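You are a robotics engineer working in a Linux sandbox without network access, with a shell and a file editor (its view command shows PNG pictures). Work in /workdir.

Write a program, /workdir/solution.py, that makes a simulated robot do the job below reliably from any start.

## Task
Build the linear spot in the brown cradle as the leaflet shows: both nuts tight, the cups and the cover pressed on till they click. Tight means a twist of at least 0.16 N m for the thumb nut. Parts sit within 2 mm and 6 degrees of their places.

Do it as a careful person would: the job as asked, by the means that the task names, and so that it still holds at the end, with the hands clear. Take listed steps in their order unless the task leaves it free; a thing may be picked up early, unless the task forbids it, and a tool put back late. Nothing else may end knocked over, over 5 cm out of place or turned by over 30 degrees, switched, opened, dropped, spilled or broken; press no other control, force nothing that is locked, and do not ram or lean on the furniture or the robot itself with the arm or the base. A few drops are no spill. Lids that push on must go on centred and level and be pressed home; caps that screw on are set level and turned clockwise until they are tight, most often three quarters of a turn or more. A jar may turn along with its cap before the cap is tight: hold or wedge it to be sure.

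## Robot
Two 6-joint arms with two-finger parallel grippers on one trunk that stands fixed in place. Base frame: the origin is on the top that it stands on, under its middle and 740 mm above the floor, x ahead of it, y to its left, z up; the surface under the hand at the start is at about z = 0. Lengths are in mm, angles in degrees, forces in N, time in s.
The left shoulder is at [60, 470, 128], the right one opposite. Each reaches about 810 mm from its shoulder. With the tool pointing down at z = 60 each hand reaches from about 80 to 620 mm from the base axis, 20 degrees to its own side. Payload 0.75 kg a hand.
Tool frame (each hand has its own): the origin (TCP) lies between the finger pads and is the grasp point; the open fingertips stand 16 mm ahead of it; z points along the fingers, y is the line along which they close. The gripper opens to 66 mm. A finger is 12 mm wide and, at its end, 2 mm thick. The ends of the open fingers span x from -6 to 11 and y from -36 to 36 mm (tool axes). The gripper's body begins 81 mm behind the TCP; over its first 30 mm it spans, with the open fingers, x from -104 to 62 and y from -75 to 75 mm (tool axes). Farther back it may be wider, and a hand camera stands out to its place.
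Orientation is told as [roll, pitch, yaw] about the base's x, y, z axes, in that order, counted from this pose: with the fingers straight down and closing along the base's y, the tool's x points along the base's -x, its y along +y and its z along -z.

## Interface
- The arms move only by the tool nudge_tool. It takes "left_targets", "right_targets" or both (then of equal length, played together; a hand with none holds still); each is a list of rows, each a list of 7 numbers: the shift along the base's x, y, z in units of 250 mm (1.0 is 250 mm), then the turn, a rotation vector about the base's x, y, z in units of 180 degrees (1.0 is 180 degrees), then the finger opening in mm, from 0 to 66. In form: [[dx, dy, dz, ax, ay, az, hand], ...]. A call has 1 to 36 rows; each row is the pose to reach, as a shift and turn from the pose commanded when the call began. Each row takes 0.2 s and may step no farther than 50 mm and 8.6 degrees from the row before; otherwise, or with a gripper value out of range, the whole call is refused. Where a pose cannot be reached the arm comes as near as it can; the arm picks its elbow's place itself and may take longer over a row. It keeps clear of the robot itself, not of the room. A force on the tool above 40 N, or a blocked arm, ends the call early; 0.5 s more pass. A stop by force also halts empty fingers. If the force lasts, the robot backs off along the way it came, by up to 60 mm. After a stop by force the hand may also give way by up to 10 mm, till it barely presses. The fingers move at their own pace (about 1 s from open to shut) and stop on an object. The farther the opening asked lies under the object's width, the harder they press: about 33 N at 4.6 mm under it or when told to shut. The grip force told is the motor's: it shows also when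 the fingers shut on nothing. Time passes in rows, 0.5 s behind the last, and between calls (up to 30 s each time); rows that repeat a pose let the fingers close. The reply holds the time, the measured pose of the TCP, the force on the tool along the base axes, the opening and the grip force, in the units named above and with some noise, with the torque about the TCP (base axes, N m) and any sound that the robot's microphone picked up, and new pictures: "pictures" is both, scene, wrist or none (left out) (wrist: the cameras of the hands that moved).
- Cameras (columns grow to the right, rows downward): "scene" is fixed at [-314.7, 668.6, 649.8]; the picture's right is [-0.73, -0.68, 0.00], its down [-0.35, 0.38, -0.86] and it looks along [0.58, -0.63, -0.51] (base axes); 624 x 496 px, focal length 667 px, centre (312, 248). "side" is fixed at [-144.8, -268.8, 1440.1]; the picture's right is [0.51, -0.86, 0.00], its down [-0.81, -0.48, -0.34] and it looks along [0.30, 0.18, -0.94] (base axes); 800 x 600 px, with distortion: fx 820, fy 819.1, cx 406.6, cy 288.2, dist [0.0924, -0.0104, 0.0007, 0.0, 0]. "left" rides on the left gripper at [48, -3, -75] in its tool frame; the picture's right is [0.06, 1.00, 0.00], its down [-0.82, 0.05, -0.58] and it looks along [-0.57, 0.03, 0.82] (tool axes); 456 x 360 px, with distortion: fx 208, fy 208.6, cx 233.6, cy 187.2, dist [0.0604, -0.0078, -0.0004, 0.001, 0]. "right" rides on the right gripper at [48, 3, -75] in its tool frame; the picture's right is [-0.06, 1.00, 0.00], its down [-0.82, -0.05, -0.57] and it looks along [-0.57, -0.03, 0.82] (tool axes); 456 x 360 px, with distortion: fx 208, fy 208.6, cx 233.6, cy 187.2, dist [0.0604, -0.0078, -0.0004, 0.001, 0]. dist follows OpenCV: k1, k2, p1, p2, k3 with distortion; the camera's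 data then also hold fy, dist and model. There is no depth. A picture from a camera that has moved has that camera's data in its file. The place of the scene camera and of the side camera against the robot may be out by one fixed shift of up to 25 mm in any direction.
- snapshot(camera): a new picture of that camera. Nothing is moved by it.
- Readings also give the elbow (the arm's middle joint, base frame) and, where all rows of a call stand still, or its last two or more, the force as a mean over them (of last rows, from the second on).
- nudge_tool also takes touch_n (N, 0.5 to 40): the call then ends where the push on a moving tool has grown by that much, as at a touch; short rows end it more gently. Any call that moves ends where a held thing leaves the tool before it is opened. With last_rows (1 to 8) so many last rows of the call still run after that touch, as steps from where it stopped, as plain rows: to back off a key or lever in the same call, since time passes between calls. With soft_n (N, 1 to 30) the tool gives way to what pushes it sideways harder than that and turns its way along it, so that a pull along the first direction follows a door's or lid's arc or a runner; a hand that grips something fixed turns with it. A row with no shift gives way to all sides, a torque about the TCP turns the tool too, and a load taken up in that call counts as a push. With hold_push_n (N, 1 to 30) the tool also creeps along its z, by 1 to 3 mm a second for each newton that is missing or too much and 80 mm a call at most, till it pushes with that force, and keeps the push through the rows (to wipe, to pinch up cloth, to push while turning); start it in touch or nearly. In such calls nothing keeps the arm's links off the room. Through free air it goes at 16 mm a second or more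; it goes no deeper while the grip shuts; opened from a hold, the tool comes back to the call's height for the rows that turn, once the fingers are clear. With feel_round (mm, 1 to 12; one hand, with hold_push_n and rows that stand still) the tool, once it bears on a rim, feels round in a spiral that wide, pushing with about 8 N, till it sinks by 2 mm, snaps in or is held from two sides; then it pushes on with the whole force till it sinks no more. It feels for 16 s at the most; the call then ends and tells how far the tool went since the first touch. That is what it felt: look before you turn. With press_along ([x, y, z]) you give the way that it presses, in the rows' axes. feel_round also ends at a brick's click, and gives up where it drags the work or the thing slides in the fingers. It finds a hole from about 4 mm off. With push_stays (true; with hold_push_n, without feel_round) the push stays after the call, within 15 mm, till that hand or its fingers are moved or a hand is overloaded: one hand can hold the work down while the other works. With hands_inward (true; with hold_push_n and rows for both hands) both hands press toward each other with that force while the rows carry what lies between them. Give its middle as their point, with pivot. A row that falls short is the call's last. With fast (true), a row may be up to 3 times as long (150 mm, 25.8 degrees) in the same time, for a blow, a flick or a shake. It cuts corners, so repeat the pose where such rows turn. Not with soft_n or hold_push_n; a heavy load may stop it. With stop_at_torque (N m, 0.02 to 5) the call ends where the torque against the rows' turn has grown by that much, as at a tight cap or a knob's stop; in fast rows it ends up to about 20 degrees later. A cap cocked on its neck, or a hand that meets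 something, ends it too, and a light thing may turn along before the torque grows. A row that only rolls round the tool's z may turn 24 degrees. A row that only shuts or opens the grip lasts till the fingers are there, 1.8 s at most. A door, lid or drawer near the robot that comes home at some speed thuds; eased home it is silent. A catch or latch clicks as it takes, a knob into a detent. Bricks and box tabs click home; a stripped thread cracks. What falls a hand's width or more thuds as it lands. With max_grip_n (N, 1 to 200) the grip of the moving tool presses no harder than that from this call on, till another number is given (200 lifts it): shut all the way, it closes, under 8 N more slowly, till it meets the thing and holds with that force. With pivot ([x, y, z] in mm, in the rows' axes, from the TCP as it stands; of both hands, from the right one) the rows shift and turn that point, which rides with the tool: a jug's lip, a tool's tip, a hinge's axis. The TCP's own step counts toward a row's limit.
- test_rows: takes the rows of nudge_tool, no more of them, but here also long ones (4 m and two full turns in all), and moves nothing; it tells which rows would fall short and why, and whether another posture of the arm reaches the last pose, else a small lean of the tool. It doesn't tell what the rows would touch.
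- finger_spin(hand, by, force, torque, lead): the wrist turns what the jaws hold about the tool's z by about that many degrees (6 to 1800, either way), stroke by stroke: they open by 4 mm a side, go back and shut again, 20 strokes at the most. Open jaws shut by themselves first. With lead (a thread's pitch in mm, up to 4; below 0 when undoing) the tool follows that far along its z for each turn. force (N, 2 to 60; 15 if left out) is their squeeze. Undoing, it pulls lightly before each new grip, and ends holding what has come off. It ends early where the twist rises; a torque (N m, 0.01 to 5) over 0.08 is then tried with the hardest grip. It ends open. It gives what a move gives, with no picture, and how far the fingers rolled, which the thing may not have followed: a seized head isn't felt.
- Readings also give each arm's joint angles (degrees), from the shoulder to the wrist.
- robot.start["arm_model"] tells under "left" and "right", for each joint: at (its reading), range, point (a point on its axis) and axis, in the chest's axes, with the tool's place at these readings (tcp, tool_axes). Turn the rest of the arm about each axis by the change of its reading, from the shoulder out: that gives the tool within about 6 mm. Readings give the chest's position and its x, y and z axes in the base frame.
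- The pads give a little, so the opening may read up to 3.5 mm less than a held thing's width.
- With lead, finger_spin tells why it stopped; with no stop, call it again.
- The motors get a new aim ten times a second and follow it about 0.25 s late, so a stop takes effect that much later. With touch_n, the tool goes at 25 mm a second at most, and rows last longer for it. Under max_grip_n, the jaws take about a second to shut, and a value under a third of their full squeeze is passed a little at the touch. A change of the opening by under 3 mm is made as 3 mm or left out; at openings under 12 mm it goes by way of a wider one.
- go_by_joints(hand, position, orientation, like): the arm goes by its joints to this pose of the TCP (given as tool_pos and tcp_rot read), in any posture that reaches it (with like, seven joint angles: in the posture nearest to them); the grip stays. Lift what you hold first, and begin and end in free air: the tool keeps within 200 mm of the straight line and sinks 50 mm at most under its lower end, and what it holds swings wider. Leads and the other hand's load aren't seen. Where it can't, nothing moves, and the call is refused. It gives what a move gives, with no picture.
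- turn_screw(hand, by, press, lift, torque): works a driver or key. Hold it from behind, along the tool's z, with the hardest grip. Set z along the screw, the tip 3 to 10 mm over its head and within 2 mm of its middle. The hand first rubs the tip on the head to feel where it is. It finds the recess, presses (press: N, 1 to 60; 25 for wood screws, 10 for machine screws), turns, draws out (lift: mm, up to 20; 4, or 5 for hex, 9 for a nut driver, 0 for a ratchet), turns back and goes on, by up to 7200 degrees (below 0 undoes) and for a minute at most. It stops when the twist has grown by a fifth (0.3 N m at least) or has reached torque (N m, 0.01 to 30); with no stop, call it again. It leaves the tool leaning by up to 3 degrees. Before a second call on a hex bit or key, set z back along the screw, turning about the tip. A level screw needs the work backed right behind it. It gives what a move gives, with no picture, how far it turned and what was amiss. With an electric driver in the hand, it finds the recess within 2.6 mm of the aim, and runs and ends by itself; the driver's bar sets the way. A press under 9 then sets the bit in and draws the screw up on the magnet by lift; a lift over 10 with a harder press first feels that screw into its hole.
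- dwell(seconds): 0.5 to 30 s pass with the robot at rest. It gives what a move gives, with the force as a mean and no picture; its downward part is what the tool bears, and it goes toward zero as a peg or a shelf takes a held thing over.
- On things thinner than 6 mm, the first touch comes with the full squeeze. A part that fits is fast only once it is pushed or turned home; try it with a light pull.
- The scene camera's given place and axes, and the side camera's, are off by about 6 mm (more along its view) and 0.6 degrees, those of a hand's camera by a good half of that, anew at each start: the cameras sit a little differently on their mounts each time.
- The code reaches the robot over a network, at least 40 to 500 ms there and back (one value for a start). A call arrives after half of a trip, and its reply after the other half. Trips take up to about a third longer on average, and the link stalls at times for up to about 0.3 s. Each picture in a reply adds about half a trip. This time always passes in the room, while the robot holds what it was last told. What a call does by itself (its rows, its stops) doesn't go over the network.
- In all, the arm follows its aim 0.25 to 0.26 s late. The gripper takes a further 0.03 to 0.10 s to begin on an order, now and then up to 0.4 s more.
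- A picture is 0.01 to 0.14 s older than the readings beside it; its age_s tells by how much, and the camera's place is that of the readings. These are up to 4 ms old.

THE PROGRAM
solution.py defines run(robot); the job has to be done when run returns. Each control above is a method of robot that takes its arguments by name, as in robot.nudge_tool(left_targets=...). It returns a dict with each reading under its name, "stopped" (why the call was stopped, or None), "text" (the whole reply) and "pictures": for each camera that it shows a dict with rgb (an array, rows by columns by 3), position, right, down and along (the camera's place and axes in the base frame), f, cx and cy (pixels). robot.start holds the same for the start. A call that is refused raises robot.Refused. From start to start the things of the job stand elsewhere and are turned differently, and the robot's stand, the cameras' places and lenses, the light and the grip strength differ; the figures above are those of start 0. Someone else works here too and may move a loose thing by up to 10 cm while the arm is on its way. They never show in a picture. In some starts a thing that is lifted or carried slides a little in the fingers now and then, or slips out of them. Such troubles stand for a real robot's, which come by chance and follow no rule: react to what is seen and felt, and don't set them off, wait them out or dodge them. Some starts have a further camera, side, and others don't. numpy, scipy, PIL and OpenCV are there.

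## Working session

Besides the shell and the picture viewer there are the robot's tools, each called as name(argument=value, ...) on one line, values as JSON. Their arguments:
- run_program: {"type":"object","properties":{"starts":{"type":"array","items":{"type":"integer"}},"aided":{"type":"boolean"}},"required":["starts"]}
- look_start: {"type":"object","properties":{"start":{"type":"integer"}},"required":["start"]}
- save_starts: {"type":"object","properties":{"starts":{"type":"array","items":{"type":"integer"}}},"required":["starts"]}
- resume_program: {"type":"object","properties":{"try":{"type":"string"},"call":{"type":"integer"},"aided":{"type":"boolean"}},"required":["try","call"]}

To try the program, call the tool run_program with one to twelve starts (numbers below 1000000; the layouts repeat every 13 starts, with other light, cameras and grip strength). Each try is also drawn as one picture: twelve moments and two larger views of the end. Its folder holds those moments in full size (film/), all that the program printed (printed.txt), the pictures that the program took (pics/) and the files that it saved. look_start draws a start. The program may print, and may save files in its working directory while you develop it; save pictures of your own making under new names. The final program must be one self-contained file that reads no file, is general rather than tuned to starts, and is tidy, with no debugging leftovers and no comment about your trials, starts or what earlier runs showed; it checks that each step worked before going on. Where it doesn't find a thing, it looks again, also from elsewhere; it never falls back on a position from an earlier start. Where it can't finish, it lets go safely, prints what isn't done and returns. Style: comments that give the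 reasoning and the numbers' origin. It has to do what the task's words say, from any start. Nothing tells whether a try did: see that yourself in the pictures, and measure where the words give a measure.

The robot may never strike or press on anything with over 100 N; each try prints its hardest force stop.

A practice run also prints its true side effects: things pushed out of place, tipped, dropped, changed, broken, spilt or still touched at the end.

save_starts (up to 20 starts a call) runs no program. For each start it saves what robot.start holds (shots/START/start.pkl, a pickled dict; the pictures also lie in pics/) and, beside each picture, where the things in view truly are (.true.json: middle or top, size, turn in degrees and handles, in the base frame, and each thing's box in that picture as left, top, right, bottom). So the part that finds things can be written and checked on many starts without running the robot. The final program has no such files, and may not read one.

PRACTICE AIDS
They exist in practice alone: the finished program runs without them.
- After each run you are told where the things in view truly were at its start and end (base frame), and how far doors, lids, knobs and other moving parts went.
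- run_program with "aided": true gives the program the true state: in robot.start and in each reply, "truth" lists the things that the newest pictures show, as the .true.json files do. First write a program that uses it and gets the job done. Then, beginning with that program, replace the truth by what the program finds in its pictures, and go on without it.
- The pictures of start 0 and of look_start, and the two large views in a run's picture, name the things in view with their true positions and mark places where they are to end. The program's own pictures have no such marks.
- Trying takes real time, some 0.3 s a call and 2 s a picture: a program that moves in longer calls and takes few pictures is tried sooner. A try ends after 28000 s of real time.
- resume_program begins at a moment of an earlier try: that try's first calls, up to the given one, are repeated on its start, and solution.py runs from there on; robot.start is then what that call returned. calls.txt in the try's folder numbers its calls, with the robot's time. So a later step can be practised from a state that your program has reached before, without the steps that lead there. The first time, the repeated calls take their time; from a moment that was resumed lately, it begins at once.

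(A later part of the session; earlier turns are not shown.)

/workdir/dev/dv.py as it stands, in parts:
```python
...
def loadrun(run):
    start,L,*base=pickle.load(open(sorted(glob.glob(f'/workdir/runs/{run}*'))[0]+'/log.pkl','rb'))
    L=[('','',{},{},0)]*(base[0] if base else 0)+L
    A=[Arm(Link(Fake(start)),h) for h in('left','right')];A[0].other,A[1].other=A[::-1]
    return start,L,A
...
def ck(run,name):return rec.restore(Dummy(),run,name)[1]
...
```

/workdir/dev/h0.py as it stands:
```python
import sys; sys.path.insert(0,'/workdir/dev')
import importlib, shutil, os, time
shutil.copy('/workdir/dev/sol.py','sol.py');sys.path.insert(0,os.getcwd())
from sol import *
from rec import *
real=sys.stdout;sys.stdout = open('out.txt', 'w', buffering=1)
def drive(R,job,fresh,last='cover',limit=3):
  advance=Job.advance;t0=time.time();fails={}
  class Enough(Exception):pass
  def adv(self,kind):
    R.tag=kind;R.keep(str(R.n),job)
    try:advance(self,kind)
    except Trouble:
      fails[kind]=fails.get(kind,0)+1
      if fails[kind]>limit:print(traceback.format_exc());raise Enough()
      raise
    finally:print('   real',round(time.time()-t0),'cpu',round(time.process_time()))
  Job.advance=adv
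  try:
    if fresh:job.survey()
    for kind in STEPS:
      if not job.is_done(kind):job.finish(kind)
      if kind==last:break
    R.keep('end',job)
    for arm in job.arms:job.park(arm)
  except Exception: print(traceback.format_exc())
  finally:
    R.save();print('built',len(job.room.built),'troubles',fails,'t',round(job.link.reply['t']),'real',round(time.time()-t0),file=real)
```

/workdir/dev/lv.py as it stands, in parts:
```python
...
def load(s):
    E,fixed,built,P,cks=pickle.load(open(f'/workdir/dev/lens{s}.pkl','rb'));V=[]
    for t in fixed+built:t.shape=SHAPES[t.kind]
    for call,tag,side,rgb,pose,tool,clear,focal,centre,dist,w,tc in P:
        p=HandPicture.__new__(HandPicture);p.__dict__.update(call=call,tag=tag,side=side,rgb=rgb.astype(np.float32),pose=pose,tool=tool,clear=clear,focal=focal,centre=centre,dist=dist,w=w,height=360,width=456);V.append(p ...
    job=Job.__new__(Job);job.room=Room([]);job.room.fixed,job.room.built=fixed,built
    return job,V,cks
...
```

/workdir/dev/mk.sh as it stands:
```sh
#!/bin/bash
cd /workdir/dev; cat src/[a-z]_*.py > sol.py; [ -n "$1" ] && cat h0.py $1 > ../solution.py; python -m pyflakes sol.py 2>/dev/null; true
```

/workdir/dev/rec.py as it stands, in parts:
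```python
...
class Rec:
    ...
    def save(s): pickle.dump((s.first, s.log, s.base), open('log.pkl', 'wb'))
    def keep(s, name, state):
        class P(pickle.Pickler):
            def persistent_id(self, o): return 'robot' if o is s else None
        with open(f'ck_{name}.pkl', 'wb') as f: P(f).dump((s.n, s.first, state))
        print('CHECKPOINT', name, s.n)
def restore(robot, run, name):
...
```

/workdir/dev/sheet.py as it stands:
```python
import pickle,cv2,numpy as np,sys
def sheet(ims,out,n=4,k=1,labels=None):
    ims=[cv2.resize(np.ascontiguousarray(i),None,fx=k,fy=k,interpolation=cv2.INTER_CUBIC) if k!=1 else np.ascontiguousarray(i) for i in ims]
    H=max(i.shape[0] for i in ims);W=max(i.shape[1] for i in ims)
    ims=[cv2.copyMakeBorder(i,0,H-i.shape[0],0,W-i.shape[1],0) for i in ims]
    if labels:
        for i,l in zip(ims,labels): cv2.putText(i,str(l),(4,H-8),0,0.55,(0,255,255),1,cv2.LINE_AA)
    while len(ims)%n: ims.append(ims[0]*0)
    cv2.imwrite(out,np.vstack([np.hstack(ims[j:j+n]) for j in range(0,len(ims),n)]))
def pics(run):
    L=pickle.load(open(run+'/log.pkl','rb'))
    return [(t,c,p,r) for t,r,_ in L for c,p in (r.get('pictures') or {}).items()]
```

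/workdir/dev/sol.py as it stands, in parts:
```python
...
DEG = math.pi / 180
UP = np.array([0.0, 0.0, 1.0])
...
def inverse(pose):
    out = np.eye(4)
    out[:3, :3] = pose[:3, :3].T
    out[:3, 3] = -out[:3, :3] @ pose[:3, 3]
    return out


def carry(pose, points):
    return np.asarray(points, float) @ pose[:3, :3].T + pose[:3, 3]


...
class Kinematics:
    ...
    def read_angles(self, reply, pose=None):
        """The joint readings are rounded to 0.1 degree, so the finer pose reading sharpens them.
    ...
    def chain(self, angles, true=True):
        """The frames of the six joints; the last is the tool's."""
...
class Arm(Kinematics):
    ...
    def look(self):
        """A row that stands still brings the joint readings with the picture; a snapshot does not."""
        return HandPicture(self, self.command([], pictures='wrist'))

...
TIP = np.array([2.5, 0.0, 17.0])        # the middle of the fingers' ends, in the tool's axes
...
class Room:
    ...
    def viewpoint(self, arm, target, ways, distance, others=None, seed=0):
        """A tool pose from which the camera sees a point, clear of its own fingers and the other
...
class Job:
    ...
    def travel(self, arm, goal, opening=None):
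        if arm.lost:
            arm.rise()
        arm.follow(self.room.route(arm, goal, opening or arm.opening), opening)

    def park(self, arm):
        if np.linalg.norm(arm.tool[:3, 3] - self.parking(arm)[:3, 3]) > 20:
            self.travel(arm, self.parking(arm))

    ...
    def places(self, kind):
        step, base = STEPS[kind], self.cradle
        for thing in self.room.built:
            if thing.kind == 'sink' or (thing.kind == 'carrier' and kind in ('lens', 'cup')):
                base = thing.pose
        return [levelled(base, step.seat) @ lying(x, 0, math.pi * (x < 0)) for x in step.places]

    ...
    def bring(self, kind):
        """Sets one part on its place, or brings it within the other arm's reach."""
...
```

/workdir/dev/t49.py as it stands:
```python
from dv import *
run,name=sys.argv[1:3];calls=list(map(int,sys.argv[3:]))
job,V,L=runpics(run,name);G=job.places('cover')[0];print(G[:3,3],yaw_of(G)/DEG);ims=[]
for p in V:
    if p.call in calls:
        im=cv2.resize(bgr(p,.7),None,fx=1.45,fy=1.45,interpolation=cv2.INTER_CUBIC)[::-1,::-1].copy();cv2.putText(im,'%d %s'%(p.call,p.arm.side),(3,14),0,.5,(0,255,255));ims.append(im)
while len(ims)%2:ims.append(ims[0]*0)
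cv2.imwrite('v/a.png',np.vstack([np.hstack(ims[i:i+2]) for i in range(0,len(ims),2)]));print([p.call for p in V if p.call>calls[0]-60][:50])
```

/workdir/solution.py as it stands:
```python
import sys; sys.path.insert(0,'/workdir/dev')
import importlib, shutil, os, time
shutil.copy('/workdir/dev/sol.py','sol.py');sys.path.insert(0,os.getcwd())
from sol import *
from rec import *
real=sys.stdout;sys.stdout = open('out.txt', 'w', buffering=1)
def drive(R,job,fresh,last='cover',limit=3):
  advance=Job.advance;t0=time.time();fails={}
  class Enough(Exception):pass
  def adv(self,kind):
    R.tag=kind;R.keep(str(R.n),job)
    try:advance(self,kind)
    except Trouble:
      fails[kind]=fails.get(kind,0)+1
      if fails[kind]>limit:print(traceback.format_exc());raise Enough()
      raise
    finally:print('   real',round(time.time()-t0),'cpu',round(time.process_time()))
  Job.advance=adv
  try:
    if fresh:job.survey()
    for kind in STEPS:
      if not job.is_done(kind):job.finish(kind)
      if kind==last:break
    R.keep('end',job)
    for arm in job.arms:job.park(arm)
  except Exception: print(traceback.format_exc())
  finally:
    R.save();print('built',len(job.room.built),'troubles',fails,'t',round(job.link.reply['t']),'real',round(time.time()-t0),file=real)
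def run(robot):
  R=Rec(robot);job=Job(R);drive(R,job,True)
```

```bash
cd /workdir/dev
cat src/h_plan.py | sed -n 1,234p
```

```text
# --------------------------------------------------------------------------------------
# Planning: what stands in the way, and how to reach, see and carry things past it.
# --------------------------------------------------------------------------------------
TIP = np.array([2.5, 0.0, 17.0])        # the middle of the fingers' ends, in the tool's axes
# The mast, and each arm's foot plate and column, as the pictures show them.
COLUMN = Shape().post(60, 0, 100, 0, 22).post(60, 0, 80, 0, 200)
ROBOT = (Shape().post(0, 0, 52, 0, 45).post(0, 0, 36, 0, 100).post(-16, 0, 40, 0, 900)
         .join(COLUMN, shift(0, 470)).join(COLUMN, shift(0, -470)))
# The height of the fingertips over a part's underside. They stay above what it is set on.
GRIP_HEIGHTS = {'sink': 14, 'bar': 0.8, 'strip': 0.0, 'carrier': 2, 'nut': 2.5,
                'lens': 7.8, 'cup': 7, 'clip': 5, 'cover': 20}
GAPS = (9.0, 6.0, 3.5)                  # between an open finger and the part; the wider the safer


def outline_balls(kind):
    """Points on a part's hull, for its way past other things."""
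    length, width, height = SIZES[kind]
    ends = {'sink': (-135, 135), 'clip': (-6.4, 33)}.get(kind, (-length / 2, length / 2))
    along = np.linspace(*ends, 2 + int(length / 25))
    return np.array([(x, y, z, 0) for x in along for y in (-width / 2, width / 2) for z in (0, height)])


def turns_of(kind):
    """The turns that leave a part as it is."""
    step = 15 if kind in ROUND else 360 if kind == 'clip' else 180
    return np.array([turn('z', angle * DEG) for angle in range(0, 360, step)])


def alike(tool, other):
    """Compared at a point high up and off the axis, two tool poses agree in place, lean and roll."""
    return math.dist(carry(tool, (20, 0, -100)), carry(other, (20, 0, -100))) < 12


def grasps_of(thing, to_fit):
    """Tool poses in the part's frame, each with a cost. The pads stay upright; the tool leans only
    along them. Its tip's edge is level at 5 degrees. A nut to be fitted has to be on the roll axis.
    As a last resort a clip is fetched by its back and its coil; at its place there is no room for that."""
    kind, height = thing.kind, GRIP_HEIGHTS[thing.kind]
    if kind == 'nut' and to_fit:
        return [(0.0, hand_pose((0, 0, height + TIP[2]), 0.0))]
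    if kind in ('bar', 'strip') and thing.pose[2, 3] > 5:
        height = -2.0
    # Cost, place along the part, height and heading. Off its middle, a heavy part turns between the pads.
    spots = [(0, 0, height, 0)]
    if is_long(kind):
        spots += [((x / (12 if kind in ('sink', 'bar') else 20)) ** 2, x, height, 0) for x in (-15, 15, -30, 30)]
    if kind == 'clip':
        spots += [(0, 0, height, 180)] + ([] if to_fit else [(5, COIL / 2, 3, 90), (5, COIL / 2, 3, 270)])
    return [(cost + abs(tilt - 5) / 12,
             hand_pose((x, 0, z + 0.07 * abs(tilt - 5)), heading * DEG, tilt * DEG) @ shift(-TIP))
            for tilt in (-19, -11, -3, 5, 13, 21, 29) for cost, x, z, heading in spots]


# One arm's way to take a part from one pose to another without letting go. `gap` is the room
# between each open finger and the part.
Transfer = collections.namedtuple('Transfer', 'cost arm grasp source goal gap')


class Room:
    def __init__(self, arms):
        self.arms = arms
        self.fixed, self.built, self.loose = [], [], []
        self.set_on = []                # parts at their places that are not yet fast or checked
        self.failed = []                # tool poses at which a part could not be taken

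    def things(self, without=None):
        return [thing for thing in self.fixed + self.built + self.set_on + self.loose if thing is not without]

    def solids(self, without=None):
        shape = gather(self.things(without)).join(ROBOT, weight=0)
        for cradle in self.fixed[:1]:
            shape.join(Shape().solid(-145, 145, -40, 50, 0, PLATE_TOP), cradle.pose, 0)
        return shape

    @staticmethod
    def clearance(solids, poses, balls, others=None):
        """For each tool pose, the least gap from its balls to the solids and to the other balls."""
        poses = np.array(poses)
        centres = np.einsum('nij,mj->nmi', poses[:, :3, :3], balls[:, :3]) + poses[:, None, :3, 3]
        gaps = solids.distance(centres)
        for *centre, radius in () if others is None else others:
            gaps = np.minimum(gaps, np.linalg.norm(centres - centre, axis=2) - radius - 15)
        return (gaps - balls[:, 3]).min(1)

    @staticmethod
    def balls_of(arm):
        frames = arm.chain(arm.angles)
        balls = hand_balls(arm.opening) if arm.held is None else np.vstack([hand_balls(arm.width), arm.held_balls()])
        return np.vstack([moved(frames[-1], balls), arm_balls(frames)[3:]])

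    def best_poses(self, arm, thing, grasps, poses, gaps, rise):
        """For each grasp, the cheapest of some poses of the part: cost, pose, finger gap."""
        solids = self.solids(thing)
        options = list(itertools.product(range(len(grasps)), poses))
        strains = [max(arm.strain(shift(0, 0, z) @ at @ grasps[index][1], 2) for z in (0, rise))
                   for index, at in options]
        options = [(strain, *option) for strain, option in zip(strains, options) if strain < math.inf]
        best = [(math.inf, None, 0)] * len(grasps)
        for gap in gaps if options else ():
            tools = [at @ grasps[index][1] for _, index, at in options]
            balls = hand_balls(SIZES[thing.kind][1] + 2 * gap)
            fingers = self.clearance(solids, tools, balls[balls[:, 3] == 0])
            body = self.clearance(solids, tools, balls[balls[:, 3] > 0])
            for (strain, index, at), tool, finger, bulk in zip(options, tools, fingers, body):
                cost = strain + (gaps[0] - gap) / 3 + max(0, 7 - finger) ** 2 / 10 + max(0, 25 - bulk) ** 2 / 50
                cost += 2 * sum(alike(tool, other) for other in self.failed)
                if finger > -1.0 and bulk > 6 and cost < best[index][0]:
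                    best[index] = (cost, at, gap)
        return best

    def transfers(self, things, goals, rise, to_fit=True):
        """The cheapest direct transfer, or None, for each part (rows) and goal (columns)."""
        table, turns = [[None] * len(goals) for _ in things], turns_of(things[0].kind)
        for arm in self.arms:
            grasps = grasps_of(things[0], to_fit)
            places = [self.best_poses(arm, things[0], grasps, goal @ turns, (3.0,), rise) for goal in goals]
            for row, thing in zip(table, things):
                picks = self.best_poses(arm, thing, grasps, thing.pose @ turns, GAPS, APPROACH)
                for column, place in enumerate(places):
                    for (extra, grasp), (pick_cost, source, gap), (cost, goal, _) in zip(grasps, picks, place):
                        cost = extra + pick_cost + 1.5 * cost
                        if cost < (row[column].cost if row[column] else math.inf):
                            row[column] = Transfer(cost, arm, grasp, source, goal, gap)
        return table

    def free_spots(self, thing, near=None):
        """Poses on the table with room round the part, at the eight places, 40 mm or more apart,
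        that both arms reach best, or that lie nearest to a point."""
        points = [arm.shoulder for arm in self.arms] if near is None else [near]
        yaws = (0,) if thing.kind in ROUND else range(0, 360, 45)
        spots = [lying(x, y, yaw * DEG) for x in range(100, 480, 15) for y in range(-450, 451, 15) for yaw in yaws]
        gaps = self.clearance(self.solids(thing), spots, outline_balls(thing.kind))
        costs = [max(math.dist(spot[:2, 3], point[:2]) for point in points) + 6 * max(0, 35 - gap)
                 for spot, gap in zip(spots, gaps)]
        spots, places = [spots[index] for index in np.argsort(costs) if gaps[index] > 15], []
        for spot in spots:
            if len(places) < 8 and all(math.dist(spot[:2, 3], place) > 40 for place in places):
                places.append(tuple(spot[:2, 3]))
        if not places:
            raise Trouble('no free place for the ' + thing.kind)
        return [spot for spot in spots if tuple(spot[:2, 3]) in places]

    def detour(self, thing, goal, rise):
        """A transfer to a place on the table from which a direct one is possible. Its cost is that of both."""
        spots = self.free_spots(thing)
        there = self.transfers([thing], spots, APPROACH, False)[0]
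        onward = [row[0] for row in self.transfers([Thing(thing.kind, spot) for spot in spots], [goal], rise)]
        both = [first._replace(cost=first.cost + second.cost)
                for first, second in zip(there, onward) if first and second]
        return min(both, key=lambda transfer: transfer.cost, default=None)

    def righting(self, thing, swing):
        """A transfer that turns a fallen part by so many degrees, from where it drops onto its next
        face. A round one turns about the pads' axis, with the tool leaning by 48 degrees at one end:
        farther, the gripper's body would touch the table. For a long one the hand leans sideways."""
        kind, (_, width, height) = thing.kind, SIZES[thing.kind]
        lean = math.acos(np.clip(thing.pose[2, 2], -1, 1)) / DEG
        swing = min(swing, lean - 10)
        lie, leaning = rolled(kind, lean), rolled(kind, lean - swing)
        if kind in ROUND:
            tools = [hand_pose(carry(lie, (0, 0, 0.6 * height)), heading * DEG, tilt * DEG) @ shift(UP * 2 - TIP)
                     for heading, tilt in ((90, 48), (-90, 48 - swing))]
        else:
            tools = [hand_pose((0, 0, width - 10), heading * DEG, 5 * DEG) @ shift(-TIP) for heading in (0, 180)]
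        grasps = [(0.0, inverse(lie) @ tool) for tool in tools]
        sources = thing.pose @ turns_of(kind) if lean > 135 else [thing.pose]
        spots = self.free_spots(thing, thing.pose[:3, 3]) + self.free_spots(thing)
        goals = [spot @ spin @ leaning for spot in spots for spin in turns_of(kind)]
        options = [Transfer(pick_cost + cost, arm, grasp, source, goal, gap) for arm in self.arms
                   for (_, grasp), (pick_cost, source, gap), (cost, goal, _)
                   in zip(grasps, self.best_poses(arm, thing, grasps, sources, GAPS, APPROACH),
                          self.best_poses(arm, thing, grasps, goals, (3.0,), APPROACH))]
        best = min(options, key=lambda transfer: transfer.cost)
        return best if best.cost < math.inf else None

    def route(self, arm, goal, opening):
        """Poses from where the hand is to a goal: up, across and down. The way is as low as the
        things allow, so that what slips out does not fall far, but it clears a loose part that
        was moved unseen."""
        balls = hand_balls(max(opening, arm.width))
        if arm.held is not None:
            balls = np.vstack([hand_balls(arm.width), arm.held_balls()])
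        solids, others, start = self.solids(arm.held), self.balls_of(arm.other), arm.tool
        ends = self.clearance(solids, [start, goal], balls, others)
        depth = start[2, 3] - moved(start, balls)[:, 2].min()
        best = (-math.inf, None)
        for height in (45, 70, 95, 125, 160, 200):
            up, over = arm.raised(start, height + depth), arm.raised(goal, height + depth)
            middle = (arm.polar(up) + arm.polar(over)) / 2
            for radius in (None, 400, 300):
                bend = [] if radius is None else [arm.from_polar(np.r_[middle[0], radius, middle[2:]])]
                stops = [up, *bend, over]
                across = [pose for a, b in zip(stops, stops[1:]) for pose in arm.path(b, a, 12)]
                legs = (arm.path(up, start, 12), across, arm.path(goal, over, 12))
                if any(arm.strain(pose, -3) == math.inf for leg in legs for pose in leg[::2]):
                    continue
                needed = (min(10, ends[0] - 2), min(10, ends.max()), min(10, ends[1] - 2))
                margin = min(self.clearance(solids, leg, balls, others).min() - need for leg, need in zip(legs, needed))
                if margin > best[0]:
                    stops = [start, *stops, goal]
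                    best = (margin, [pose for a, b in zip(stops, stops[1:]) if np.abs(a - b).max() > 0.01
                                     for pose in arm.path(b, a)])
                if margin >= 0:
                    return best[1]
        if best[0] < -6:
            raise Trouble('no free way for the %s arm' % arm.side)
        return best[1]

    def viewpoint(self, arm, target, ways, distance, others=None, seed=0):
        """A tool pose from which the camera sees a point, clear of its own fingers and the other
        hand, as nearly as can be from one of the given directions and at the given distance."""
        others = self.balls_of(arm.other) if others is None else others
        random, options = np.random.default_rng(seed), []
        for _ in range(2500):
            way = unit(ways[random.integers(len(ways))])
            toward = unit(way + random.normal(0, 0.25, 3))
            away = distance * random.uniform(0.9, 1.5)
            tilt, swing = random.uniform(-15, 45) * DEG, random.uniform(-math.pi, math.pi)
            tool = hand_pose((0, 0, 0), swing, tilt)
            camera = tool @ arm.camera_on_tool()
            x, y, z = -toward @ camera[:3, :3]
            # The part of the picture above the fingers, with a margin for the target's size.
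            if z > 0 and abs(x / z) < 0.6 and -0.6 < y / z < -0.28:
                tool[:3, 3] = target + toward * away - camera[:3, 3]
                sight = target + toward * np.linspace(25, away, 12)[:, None]
                hidden = (np.linalg.norm(sight[:, None] - others[:, :3], axis=2) < others[:, 3] + 6).any()
                cost = arm.strain(tool, 3) / 3 + 12 * (1 - way @ toward) + 4 * (away / distance - 1) + abs(x / z)
                if tool[2, 3] > 62 and cost < math.inf and not hidden:
                    options.append((cost, tool))
        options.sort(key=lambda option: option[0])
        gaps = self.clearance(self.solids(), [tool for _, tool in options], hand_balls(66), others) if options else ()
        return next((tool for (_, tool), gap in zip(options, gaps) if gap > 14), None)
```

```bash
cd /workdir/dev; cat > y2.py <<'E'
def run(robot):
  R,job=restore(robot,'055_start77','1156');job.link.reply=robot.start
  def truth(tag):
    r=job.link.reply
    for t in r.get('truth',[]):print('TRUTH',tag,{k:v for k,v in t.items() if k not in('box','boxes')})
  try:
    R.snapshot(camera='scene');job.arms[0].look();truth('before')
    G=job.places('cover')[0]
    try:job.bring('cover')
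    except Trouble as t:print('TROUBLE',R.n,t)
    truth('after')
    across,along=G[:3,1],G[:3,0]
    L,Rr=job.arms
    for arm,x in((L,1),(Rr,-1)):
      job.park(arm.other)
      for tgt,ways,d in(((115*x,0,6),(across+.35*UP,),105),((115*x,0,6),(-across+.35*UP,),105),((115*x,0,6),(x*along+.6*UP,),105),((64*x,0,38),(UP,),90),((16*x,0,38),(UP,),90)):
        tool=job.room.viewpoint(arm,carry(G,tgt),ways,d)
        if tool is not None:
          job.travel(arm,tool,66);arm.look();print('VIEW',R.n,arm.side,tgt,ways)
    truth('end')
    R.keep('seen',job)
  except Exception: print(traceback.format_exc())
  finally:R.save()
E
./mk.sh y2.py
```

```text
(no output)
```

resume_program(try="055_start77", call=1156, aided=true)

```text
start 77: the program ran to its end; ended at 3338 s after 88 calls; force stops 0; side effects: none; picture: runs/056_start77/film.png
truly, at the start (base frame, mm): heat sink middle [215.0, 444.0, 27.0], turned 71.0 degrees; copper bar middle [334.0, 358.0, 16.0], turned -95.0 degrees; led strip middle [407.0, 367.0, 15.0], turned -86.0 degrees; lens carrier middle [573.0, 397.0, 4.0], turned 178.0 degrees; spring clip middle [197.0, -359.0, 8.0], turned 12.0 degrees; spring clip middle [279.0, -480.0, 8.0], turned 129.0 degrees; cell lens middle [211.0, 188.0, 8.0], turned -48.0 degrees; cell lens middle [518.0, 80.0, 8.0], turned -157.0 degrees; cell lens middle [446.0, -41.0, 8.0], turned 111.0 degrees; cell lens middle [159.0, 96.0, 8.0], turned 125.0 degrees; cell lens middle [263.0, -2.0, 8.0], turned -92.0 degrees; thumb nut middle [326.0, -254.0, 7.0], turned 56.0 degrees; thumb nut middle [446.0, 141.0, 7.0], turned 119.0 degrees; glare cup middle [338.0, -310.0, 10.0], turned 16.0 degrees; glare cup middle [447.0, 44.0,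 10.0], turned -126.0 degrees; glare cup middle [275.0, -85.0, 10.0], turned 83.0 degrees
truly, at the end (base frame, mm): heat sink middle [380.0, 40.0, 37.0], turned 90.0 degrees; copper bar middle [381.0, 40.0, 42.0], turned -90.0 degrees; led strip middle [380.0, 41.0, 45.0], turned -90.0 degrees; lens carrier middle [380.0, 40.0, 50.0], turned 90.0 degrees; spring clip middle [380.0, 181.0, 33.0], turned 90.0 degrees; spring clip middle [381.0, -100.0, 33.0], turned -90.0 degrees; cell lens middle [381.0, 72.0, 55.0], turned -31.0 degrees; cell lens middle [380.0, 8.0, 55.0], turned 159.0 degrees; cell lens middle [380.0, -24.0, 55.0], turned 158.0 degrees; cell lens middle [380.0, 104.0, 55.0], turned 163.0 degrees; cell lens middle [380.0, 40.0, 55.0], turned 89.0 degrees; thumb nut middle [380.0, -58.0, 61.0], turned 145.0 degrees; thumb nut middle [381.0, 138.0, 61.0], turned -4.0 degrees; glare cup middle [380.0, 8.0, 64.0], turned 30.0 degrees; glare cup middle [380.0, 72.0, 64.0], turned 144.0 degrees; glare cup middle [381.0, 104.0, 64.0], turned 77.0 degrees
```

```bash
cd /workdir/runs/056_start77; grep -v "aligned" out.txt | cut -c1-260
```

```text
  # 1157 {'taken': ''}
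TRUTH before {'name': 'heat sink', 'centre': [380.0, 40.0, 37.0], 'size': [270.0, 36.0, 54.0], 'yaw': 90.0, 'tilt': 0, 'foot_top_z': [10.0, 64.0]}
TRUTH before {'name': 'copper bar', 'centre': [381.0, 40.0, 42.0], 'size': [220.0, 30.0, 4.0], 'yaw': -90.0, 'tilt': 0, 'foot_top_z': [40.0, 44.0]}
TRUTH before {'name': 'led strip', 'centre': [380.0, 41.0, 45.0], 'size': [220.0, 30.0, 2.0], 'yaw': -90.0, 'tilt': 0, 'foot_top_z': [44.0, 46.0]}
TRUTH before {'name': 'lens carrier', 'centre': [380.0, 39.0, 50.0], 'size': [220.0, 32.0, 8.0], 'yaw': 90.0, 'tilt': 0, 'foot_top_z': [46.0, 54.0]}
TRUTH before {'name': 'spring clip', 'centre': [381.0, 181.0, 33.0], 'size': [40.0, 22.0, 16.0], 'yaw': 90.0, 'tilt': 0, 'foot_top_z': [25.0, 41.0]}
TRUTH before {'name': 'spring clip', 'centre': [380.0, -100.0, 33.0], 'size': [40.0, 22.0, 16.0], 'yaw': -90.0, 'tilt': 0, 'foot_top_z': [25.0, 41.0]}
TRUTH before {'name': 'cell lens', 'centre': [381.0, 72.0, 55.0], 'size': [21.0, 20.0, 15.0], 'yaw': -31.0, 'tilt': 0, 'foot_top_z': [48.0, 63.0]}
TRUTH before {'name': 'cell lens', 'centre': [379.0, 8.0, 55.0], 'size': [21.0, 20.0, 15.0], 'yaw': 159.0, 'tilt': 0, 'foot_top_z': [48.0, 63.0]}
TRUTH before {'name': 'cell lens', 'centre': [380.0, -25.0, 55.0], 'size': [21.0, 20.0, 15.0], 'yaw': 157.0, 'tilt': 0, 'foot_top_z': [48.0, 63.0]}
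TRUTH before {'name': 'cell lens', 'centre': [380.0, 103.0, 55.0], 'size': [21.0, 20.0, 15.0], 'yaw': 163.0, 'tilt': 0, 'foot_top_z': [48.0, 63.0]}
TRUTH before {'name': 'cell lens', 'centre': [380.0, 40.0, 55.0], 'size': [21.0, 20.0, 15.0], 'yaw': 89.0, 'tilt': 0, 'foot_top_z': [48.0, 63.0]}
TRUTH before {'name': 'thumb nut', 'centre': [380.0, -58.0, 61.0], 'size': [23.0, 23.0, 14.0], 'yaw': 145.0, 'tilt': 0, 'foot_top_z': [54.0, 68.0]}
TRUTH before {'name': 'thumb nut', 'centre': [381.0, 138.0, 61.0], 'size': [23.0, 23.0, 14.0], 'yaw': -4.0, 'tilt': 0, 'foot_top_z': [54.0, 68.0]}
TRUTH before {'name': 'glare cup', 'centre': [380.0, 7.0, 64.0], 'size': [28.0, 28.0, 20.0], 'yaw': 30.0, 'tilt': 0, 'foot_top_z': [54.0, 74.0]}
TRUTH before {'name': 'glare cup', 'centre': [380.0, 71.0, 64.0], 'size': [28.0, 28.0, 20.0], 'yaw': 144.0, 'tilt': 0, 'foot_top_z': [54.0, 74.0]}
TRUTH before {'name': 'glare cup', 'centre': [380.0, 103.0, 64.0], 'size': [28.0, 28.0, 20.0], 'yaw': 77.0, 'tilt': 0, 'foot_top_z': [54.0, 74.0]}
COVER 1158 3099 right True 2.4 [ 531.14 -223.16    0.2 ] [386.38  45.62  36.3 ] tilt 29 9.0
  refit cover [-0.13 -0.54  1.05 -0.01  0.   -0.07] 0.99 268
  refit cover [0.07 0.01 0.2  0.07 0.02 0.01] 1.0 274
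  at grasp [ 0.15  0.44  0.65  0.24  0.38 -0.14]
  in hand [ 0.38  0.28  0.21 -0.03 -0.1   0.01] 0.99 256 42.2
  in hand [-0.03 -0.04  0.03 -0.05 -0.01 -0.01] 0.97 256 42.2
  in hand [-0.01  0.06  0.05 -0.08  0.   -0.03] 0.97 257 42.2
  measured [ 0.14 -0.02 -0.18 -0.06 -0.01  0.06] 0.95 off [ 0.48 -0.49  5.24 -0.21  0.08  0.03]
  settled 1179 [-0.05 -0.1  -0.04]
  measured [-0.01 -0.    0.02 -0.   -0.02  0.01] 0.96 off [ 0.49 -0.54  5.46 -0.25  0.09  0.05]
  settled 1181 [-0.08 -0.1  -0.06]
  lowered to 63.0 1186 [-0.74  1.3  -6.15  0.81  1.    0.11] [-1.9, -2.9, -1.0]
  measured [ 0.08 -0.07  0.05 -0.06 -0.   -0.05] 0.94 off [ 1.25 -0.92  4.66 -0.11  0.05 -0.16]
  settled 1190 [ 0.07 -0.38  0.  ]
  measured [-0.05  0.01  0.02 -0.01  0.01  0.01] 0.94 off [ 0.86 -0.42  4.94 -0.06  0.14 -0.  ]
  settled 1192 [ 0.06 -0.41 -0.01]
  lowered to 49.0 1196 [-0.63  1.58 -6.12  0.76  0.94  0.06] [-1.3, -0.4, -1.4]
  measured [-0.17 -0.01 -0.03  0.06  0.39 -0.07] 0.97 off [ 0.39  0.36  5.61  0.06  0.35 -0.12]
  settled 1200 [0.57 0.23 0.02]
  measured [-0.08  0.03  0.04 -0.    0.02  0.  ] 0.96 off [ 0.51 -0.33  8.04  0.02  0.34 -0.01]
  settled 1203 [-0.18  0.32 -0.05]
  lowered to 36.0 1210 [-0.08 -1.25  1.34  0.76  0.58 -0.14] [1.3, -1.4, 3.6]
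  seat cover 1217 [ 0.47 -1.32  5.09  1.95 -0.67  0.07] 0.97 472
  seat cover 1220 [ 0.24 -1.02  4.55  2.14 -0.67 -0.06] 0.99 232
  seat cover 1223 [ 0.14 -1.32  4.8   1.89 -0.71 -0.11] 1.0 271
TROUBLE 1223 the cover is not seated
TRUTH after {'name': 'heat sink', 'centre': [380.0, 40.0, 37.0], 'size': [270.0, 36.0, 54.0], 'yaw': 90.0, 'tilt': 0, 'foot_top_z': [10.0, 64.0]}
TRUTH after {'name': 'copper bar', 'centre': [381.0, 40.0, 42.0], 'size': [220.0, 30.0, 4.0], 'yaw': -90.0, 'tilt': 0, 'foot_top_z': [40.0, 44.0]}
TRUTH after {'name': 'led strip', 'centre': [380.0, 41.0, 45.0], 'size': [220.0, 30.0, 2.0], 'yaw': -90.0, 'tilt': 0, 'foot_top_z': [44.0, 46.0]}
TRUTH after {'name': 'lens carrier', 'centre': [380.0, 40.0, 50.0], 'size': [220.0, 32.0, 8.0], 'yaw': 90.0, 'tilt': 0, 'foot_top_z': [46.0, 54.0]}
TRUTH after {'name': 'spring clip', 'centre': [380.0, 181.0, 33.0], 'size': [40.0, 22.0, 16.0], 'yaw': 90.0, 'tilt': 0, 'foot_top_z': [25.0, 41.0]}
TRUTH after {'name': 'spring clip', 'centre': [381.0, -100.0, 33.0], 'size': [40.0, 22.0, 16.0], 'yaw': -90.0, 'tilt': 0, 'foot_top_z': [25.0, 41.0]}
TRUTH after {'name': 'cell lens', 'centre': [381.0, 72.0, 55.0], 'size': [21.0, 20.0, 15.0], 'yaw': -31.0, 'tilt': 0, 'foot_top_z': [48.0, 63.0]}
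TRUTH after {'name': 'cell lens', 'centre': [380.0, 8.0, 55.0], 'size': [21.0, 20.0, 15.0], 'yaw': 159.0, 'tilt': 0, 'foot_top_z': [48.0, 63.0]}
TRUTH after {'name': 'cell lens', 'centre': [380.0, 104.0, 55.0], 'size': [21.0, 20.0, 15.0], 'yaw': 163.0, 'tilt': 0, 'foot_top_z': [48.0, 63.0]}
TRUTH after {'name': 'cell lens', 'centre': [380.0, 40.0, 55.0], 'size': [21.0, 20.0, 15.0], 'yaw': 89.0, 'tilt': 0, 'foot_top_z': [48.0, 63.0]}
TRUTH after {'name': 'thumb nut', 'centre': [380.0, -58.0, 61.0], 'size': [23.0, 23.0, 14.0], 'yaw': 145.0, 'tilt': 0, 'foot_top_z': [54.0, 68.0]}
TRUTH after {'name': 'thumb nut', 'centre': [381.0, 138.0, 61.0], 'size': [23.0, 23.0, 14.0], 'yaw': -4.0, 'tilt': 0, 'foot_top_z': [54.0, 68.0]}
TRUTH after {'name': 'glare cup', 'centre': [380.0, 8.0, 64.0], 'size': [28.0, 28.0, 20.0], 'yaw': 30.0, 'tilt': 0, 'foot_top_z': [54.0, 74.0]}
TRUTH after {'name': 'glare cup', 'centre': [380.0, 72.0, 64.0], 'size': [28.0, 28.0, 20.0], 'yaw': 144.0, 'tilt': 0, 'foot_top_z': [54.0, 74.0]}
TRUTH after {'name': 'glare cup', 'centre': [381.0, 104.0, 64.0], 'size': [28.0, 28.0, 20.0], 'yaw': 77.0, 'tilt': 0, 'foot_top_z': [54.0, 74.0]}
TRUTH after {'name': 'glare cup', 'centre': [380.0, -24.0, 64.0], 'size': [28.0, 28.0, 20.0], 'yaw': -176.0, 'tilt': 0, 'foot_top_z': [54.0, 74.0]}
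VIEW 1225 left (115, 0, 6) (array([-1.  , -0.01,  0.35]),)
VIEW 1228 left (115, 0, 6) (array([1.  , 0.01, 0.35]),)
VIEW 1230 left (115, 0, 6) (array([-0.01,  1.  ,  0.6 ]),)
VIEW 1232 left (64, 0, 38) (array([0., 0., 1.]),)
VIEW 1234 left (16, 0, 38) (array([0., 0., 1.]),)
VIEW 1237 right (-115, 0, 6) (array([-1.  , -0.01,  0.35]),)
VIEW 1239 right (-115, 0, 6) (array([ 0.01, -1.  ,  0.6 ]),)
VIEW 1242 right (-64, 0, 38) (array([0., 0., 1.]),)
VIEW 1244 right (-16, 0, 38) (array([0., 0., 1.]),)
TRUTH end {'name': 'heat sink', 'centre': [380.0, 40.0, 37.0], 'size': [270.0, 36.0, 54.0], 'yaw': 90.0, 'tilt': 0, 'foot_top_z': [10.0, 64.0]}
TRUTH end {'name': 'copper bar', 'centre': [381.0, 40.0, 42.0], 'size': [220.0, 30.0, 4.0], 'yaw': -90.0, 'tilt': 0, 'foot_top_z': [40.0, 44.0]}
TRUTH end {'name': 'led strip', 'centre': [380.0, 41.0, 45.0], 'size': [220.0, 30.0, 2.0], 'yaw': -90.0, 'tilt': 0, 'foot_top_z': [44.0, 46.0]}
TRUTH end {'name': 'lens carrier', 'centre': [380.0, 40.0, 50.0], 'size': [220.0, 32.0, 8.0], 'yaw': 90.0, 'tilt': 0, 'foot_top_z': [46.0, 54.0]}
TRUTH end {'name': 'spring clip', 'centre': [380.0, 181.0, 33.0], 'size': [40.0, 22.0, 16.0], 'yaw': 90.0, 'tilt': 0, 'foot_top_z': [25.0, 41.0]}
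TRUTH end {'name': 'spring clip', 'centre': [381.0, -100.0, 33.0], 'size': [40.0, 22.0, 16.0], 'yaw': -90.0, 'tilt': 0, 'foot_top_z': [25.0, 41.0]}
TRUTH end {'name': 'cell lens', 'centre': [381.0, 72.0, 55.0], 'size': [21.0, 20.0, 15.0], 'yaw': -31.0, 'tilt': 0, 'foot_top_z': [48.0, 63.0]}
TRUTH end {'name': 'cell lens', 'centre': [380.0, 8.0, 55.0], 'size': [21.0, 20.0, 15.0], 'yaw': 159.0, 'tilt': 0, 'foot_top_z': [48.0, 63.0]}
TRUTH end {'name': 'cell lens', 'centre': [380.0, -24.0, 55.0], 'size': [21.0, 20.0, 15.0], 'yaw': 158.0, 'tilt': 0, 'foot_top_z': [48.0, 63.0]}
TRUTH end {'name': 'cell lens', 'centre': [380.0, 104.0, 55.0], 'size': [21.0, 20.0, 15.0], 'yaw': 163.0, 'tilt': 0, 'foot_top_z': [48.0, 63.0]}
TRUTH end {'name': 'cell lens', 'centre': [380.0, 40.0, 55.0], 'size': [21.0, 20.0, 15.0], 'yaw': 89.0, 'tilt': 0, 'foot_top_z': [48.0, 63.0]}
TRUTH end {'name': 'thumb nut', 'centre': [380.0, -58.0, 61.0], 'size': [23.0, 23.0, 14.0], 'yaw': 145.0, 'tilt': 0, 'foot_top_z': [54.0, 68.0]}
TRUTH end {'name': 'thumb nut', 'centre': [381.0, 138.0, 61.0], 'size': [23.0, 23.0, 14.0], 'yaw': -4.0, 'tilt': 0, 'foot_top_z': [54.0, 68.0]}
TRUTH end {'name': 'glare cup', 'centre': [380.0, 8.0, 64.0], 'size': [28.0, 28.0, 20.0], 'yaw': 30.0, 'tilt': 0, 'foot_top_z': [54.0, 74.0]}
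TRUTH end {'name': 'glare cup', 'centre': [380.0, 72.0, 64.0], 'size': [28.0, 28.0, 20.0], 'yaw': 144.0, 'tilt': 0, 'foot_top_z': [54.0, 74.0]}
TRUTH end {'name': 'glare cup', 'centre': [381.0, 104.0, 64.0], 'size': [28.0, 28.0, 20.0], 'yaw': 77.0, 'tilt': 0, 'foot_top_z': [54.0, 74.0]}
CHECKPOINT seen 1244
```

```bash
cd /workdir/dev; python t49.py 056_start77 seen 1225 1228 1230 1232 1234 1237 1242 1244
```

```text
[386.38  45.62  36.3 ] 90.40952147145708
[1171, 1173, 1175, 1178, 1179, 1180, 1181, 1188, 1189, 1191, 1192, 1198, 1199, 1201, 1202, 1216, 1217, 1220, 1223, 1225, 1228, 1230, 1232, 1234, 1237, 1239, 1242, 1244]
```

View /workdir/dev/v/a.png

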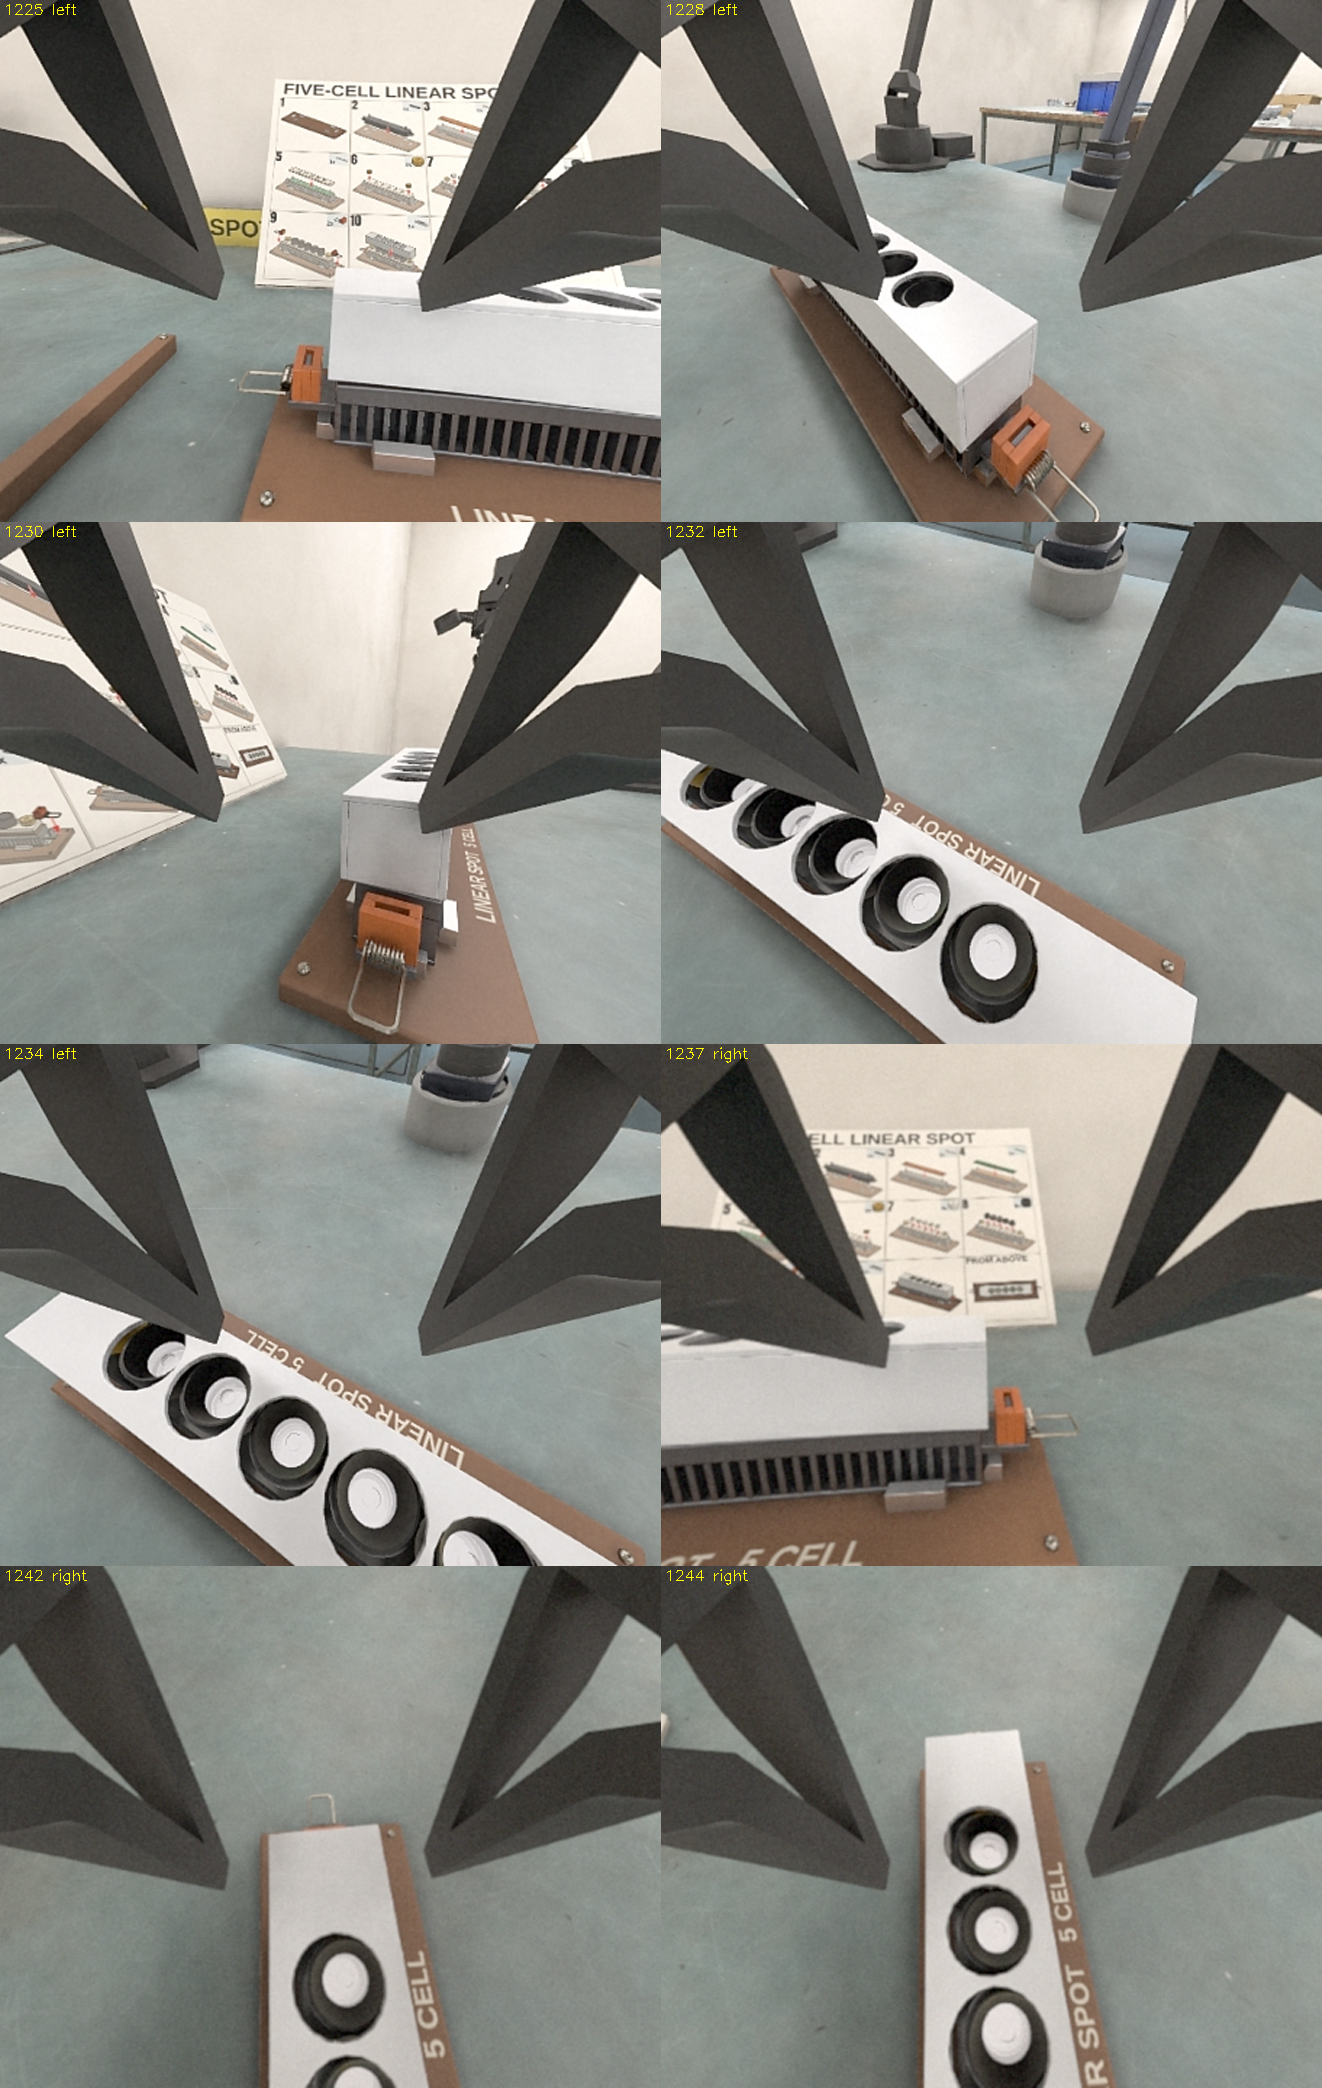

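```bash
cd /workdir/dev; cat > t53.py <<'E'
from dv import *
run,name,side,a,b=sys.argv[1],sys.argv[2],sys.argv[3],int(sys.argv[4]),int(sys.argv[5])
job=ck(run,name);start,L,_=loadrun(run);G=job.places('cover')[0];arm=[x for x in job.arms if x.side==side][0];first=None
for i in range(a-1,b):
    r=L[i][3]
    if side+'_joint angles' not in r:continue
    q=arm.read_angles(r);T=arm.chain(q)[-1]
    if first is None:first=q
    print(i+1,len(L[i][2].get(side+'_targets',[])),carry(inverse(G),carry(T,TIP)),(q-first)/DEG,r[side+'_wrist_force'])
E
python t53.py 056_start77 seen right 1197 1213; cd ../runs; for d in 055_* 046_*; do echo $d $(grep -B1 -A1 "'snap'" $d/out.txt | grep -A1 snap | grep pushed | awk '{printf "%s/%s ",$2,$NF}' | tr -d ']'); done
```

```text
1197 4 [ 0.26  0.46 30.21] [0. 0. 0. 0. 0. 0.] [0.6, -0.3, -1.3]
1198 0 [ 0.23  0.34 30.22] [-0.01  0.01 -0.01  0.01 -0.   -0.01] [-0.2, -0.9, -1.7]
1199 1 [ 0.26  0.32 30.3 ] [-0.01 -0.02  0.02  0.01 -0.05 -0.01] [0.6, 0.0, -0.7]
1200 13 [ 0.45 -0.29 32.58] [-0.06 -0.01 -0.44 -0.04  0.4  -0.01] [-1.6, -2.6, -1.1]
1201 0 [ 0.45 -0.29 32.68] [-0.06 -0.01 -0.44 -0.04  0.4  -0.01] [-1.6, -3.9, -0.3]
1202 1 [ 0.44 -0.39 32.68] [-0.06 -0.01 -0.45 -0.04  0.4  -0.01] [-0.5, -1.9, -0.3]
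1203 13 [ 0.35 -0.91 31.7 ] [-0.06 -0.01 -0.26 -0.12  0.08 -0.2 ] [-1.5, -1.1, -1.1]
1204 13 [ 0.57 -0.47 28.25] [-0.07  0.32 -0.21  0.06 -0.05 -0.21] [-0.8, -2.3, 1.5]
1205 13 [ 0.46 -1.11 27.26] [-0.13  0.47 -0.29  0.08 -0.06 -0.3 ] [-5.5, -6.6, 1.6]
1206 13 [ 0.07 -1.43 26.21] [-0.21  0.63 -0.42  0.16  0.12 -0.31] [-1.9, -3.8, 6.9]
1207 13 [ 0.07 -1.65 26.24] [-0.24  0.7  -0.56  0.2   0.24 -0.28] [-3.4, -6.8, 6.9]
1208 13 [-0.02 -1.78 26.2 ] [-0.33  0.8  -0.72  0.4   0.46 -0.32] [-2.7, -5.5, 7.0]
1209 13 [-0.15 -1.87 26.14] [-0.4   0.85 -0.77  0.59  0.55 -0.31] [0.0, -3.3, 10.4]
1210 3 [-0.   -1.66 26.02] [-0.33  0.85 -0.79  0.41  0.55 -0.23] [1.3, -1.4, 3.6]
1211 3 [ 0.23 -1.68 26.13] [-0.29  0.87 -0.85  0.32  0.55 -0.18] [-0.6, -1.2, -1.0]
1212 1 [ 0.79 -1.45 26.29] [-0.29  0.9  -0.89  0.5   0.51 -0.18] [-0.8, -0.8, 0.3]
1213 7 [ 1.87 -1.8  54.46] [-0.24 -0.17 -4.38 -0.36  4.66  1.81] [4.2, 5.9, 0.8]
055_start65 21/18.0 21/18.4 24/20.3 24/17.0 24/19.2
055_start66 27/21.7 24/19.4 24/17.9 24/21.4 21/18.4 15/12.4
055_start67 21/16.5 24/19.1 21/17.0 21/16.8 18/13.6 21/20.7
055_start68 24/18.4 21/16.7 27/19.8 21/16.4 24/19.5 21/18.3
055_start69 27/21.7 24/19.0 21/18.9 18/14.7 18/12.9 24/19.4
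055_start70 21/16.7 24/19.4 18/15.1 24/20.0 21/16.1 15/15.7
055_start71 24/18.5 27/19.3 27/20.8 24/18.8 24/17.9 15/10.6
055_start72 24/22.2 21/16.2 24/18.3 21/17.5 24/20.2 24/20.8
055_start73
055_start75 24/18.0 21/15.7
055_start76 21/15.2 21/16.0 21/15.5 27/20.6 27/26.1 21/16.6
055_start77 21/19.3 24/17.0 24/17.7 24/17.8 24/20.3
046_start52 27/21.8 24/19.6 24/19.6 24/18.1 24/19.1 15/14.2
046_start53
046_start54
046_start55 21/19.7 24/20.2 27/20.4 21/18.2 21/18.8 18/17.1
046_start57 18/16.9 24/21.9 21/19.2 24/20.7 24/19.9 18/16.0
046_start58 24/19.5 21/18.1 24/21.2 24/19.5 21/18.3 21/16.4
046_start59
046_start60 24/19.8 24/20.1
046_start62 27/22.4 18/15.1 27/21.2 21/17.8 21/18.9 21/17.8
046_start63 24/23.6 21/19.5 27/23.6 21/16.7 24/22.1 18/17.4
046_start64 21/18.0 24/17.7 27/20.5 21/15.0 21/19.2 24/19.3
046_start74 24/20.9 21/16.9 18/15.0 21/21.2 18/17.1 21/17.9
```

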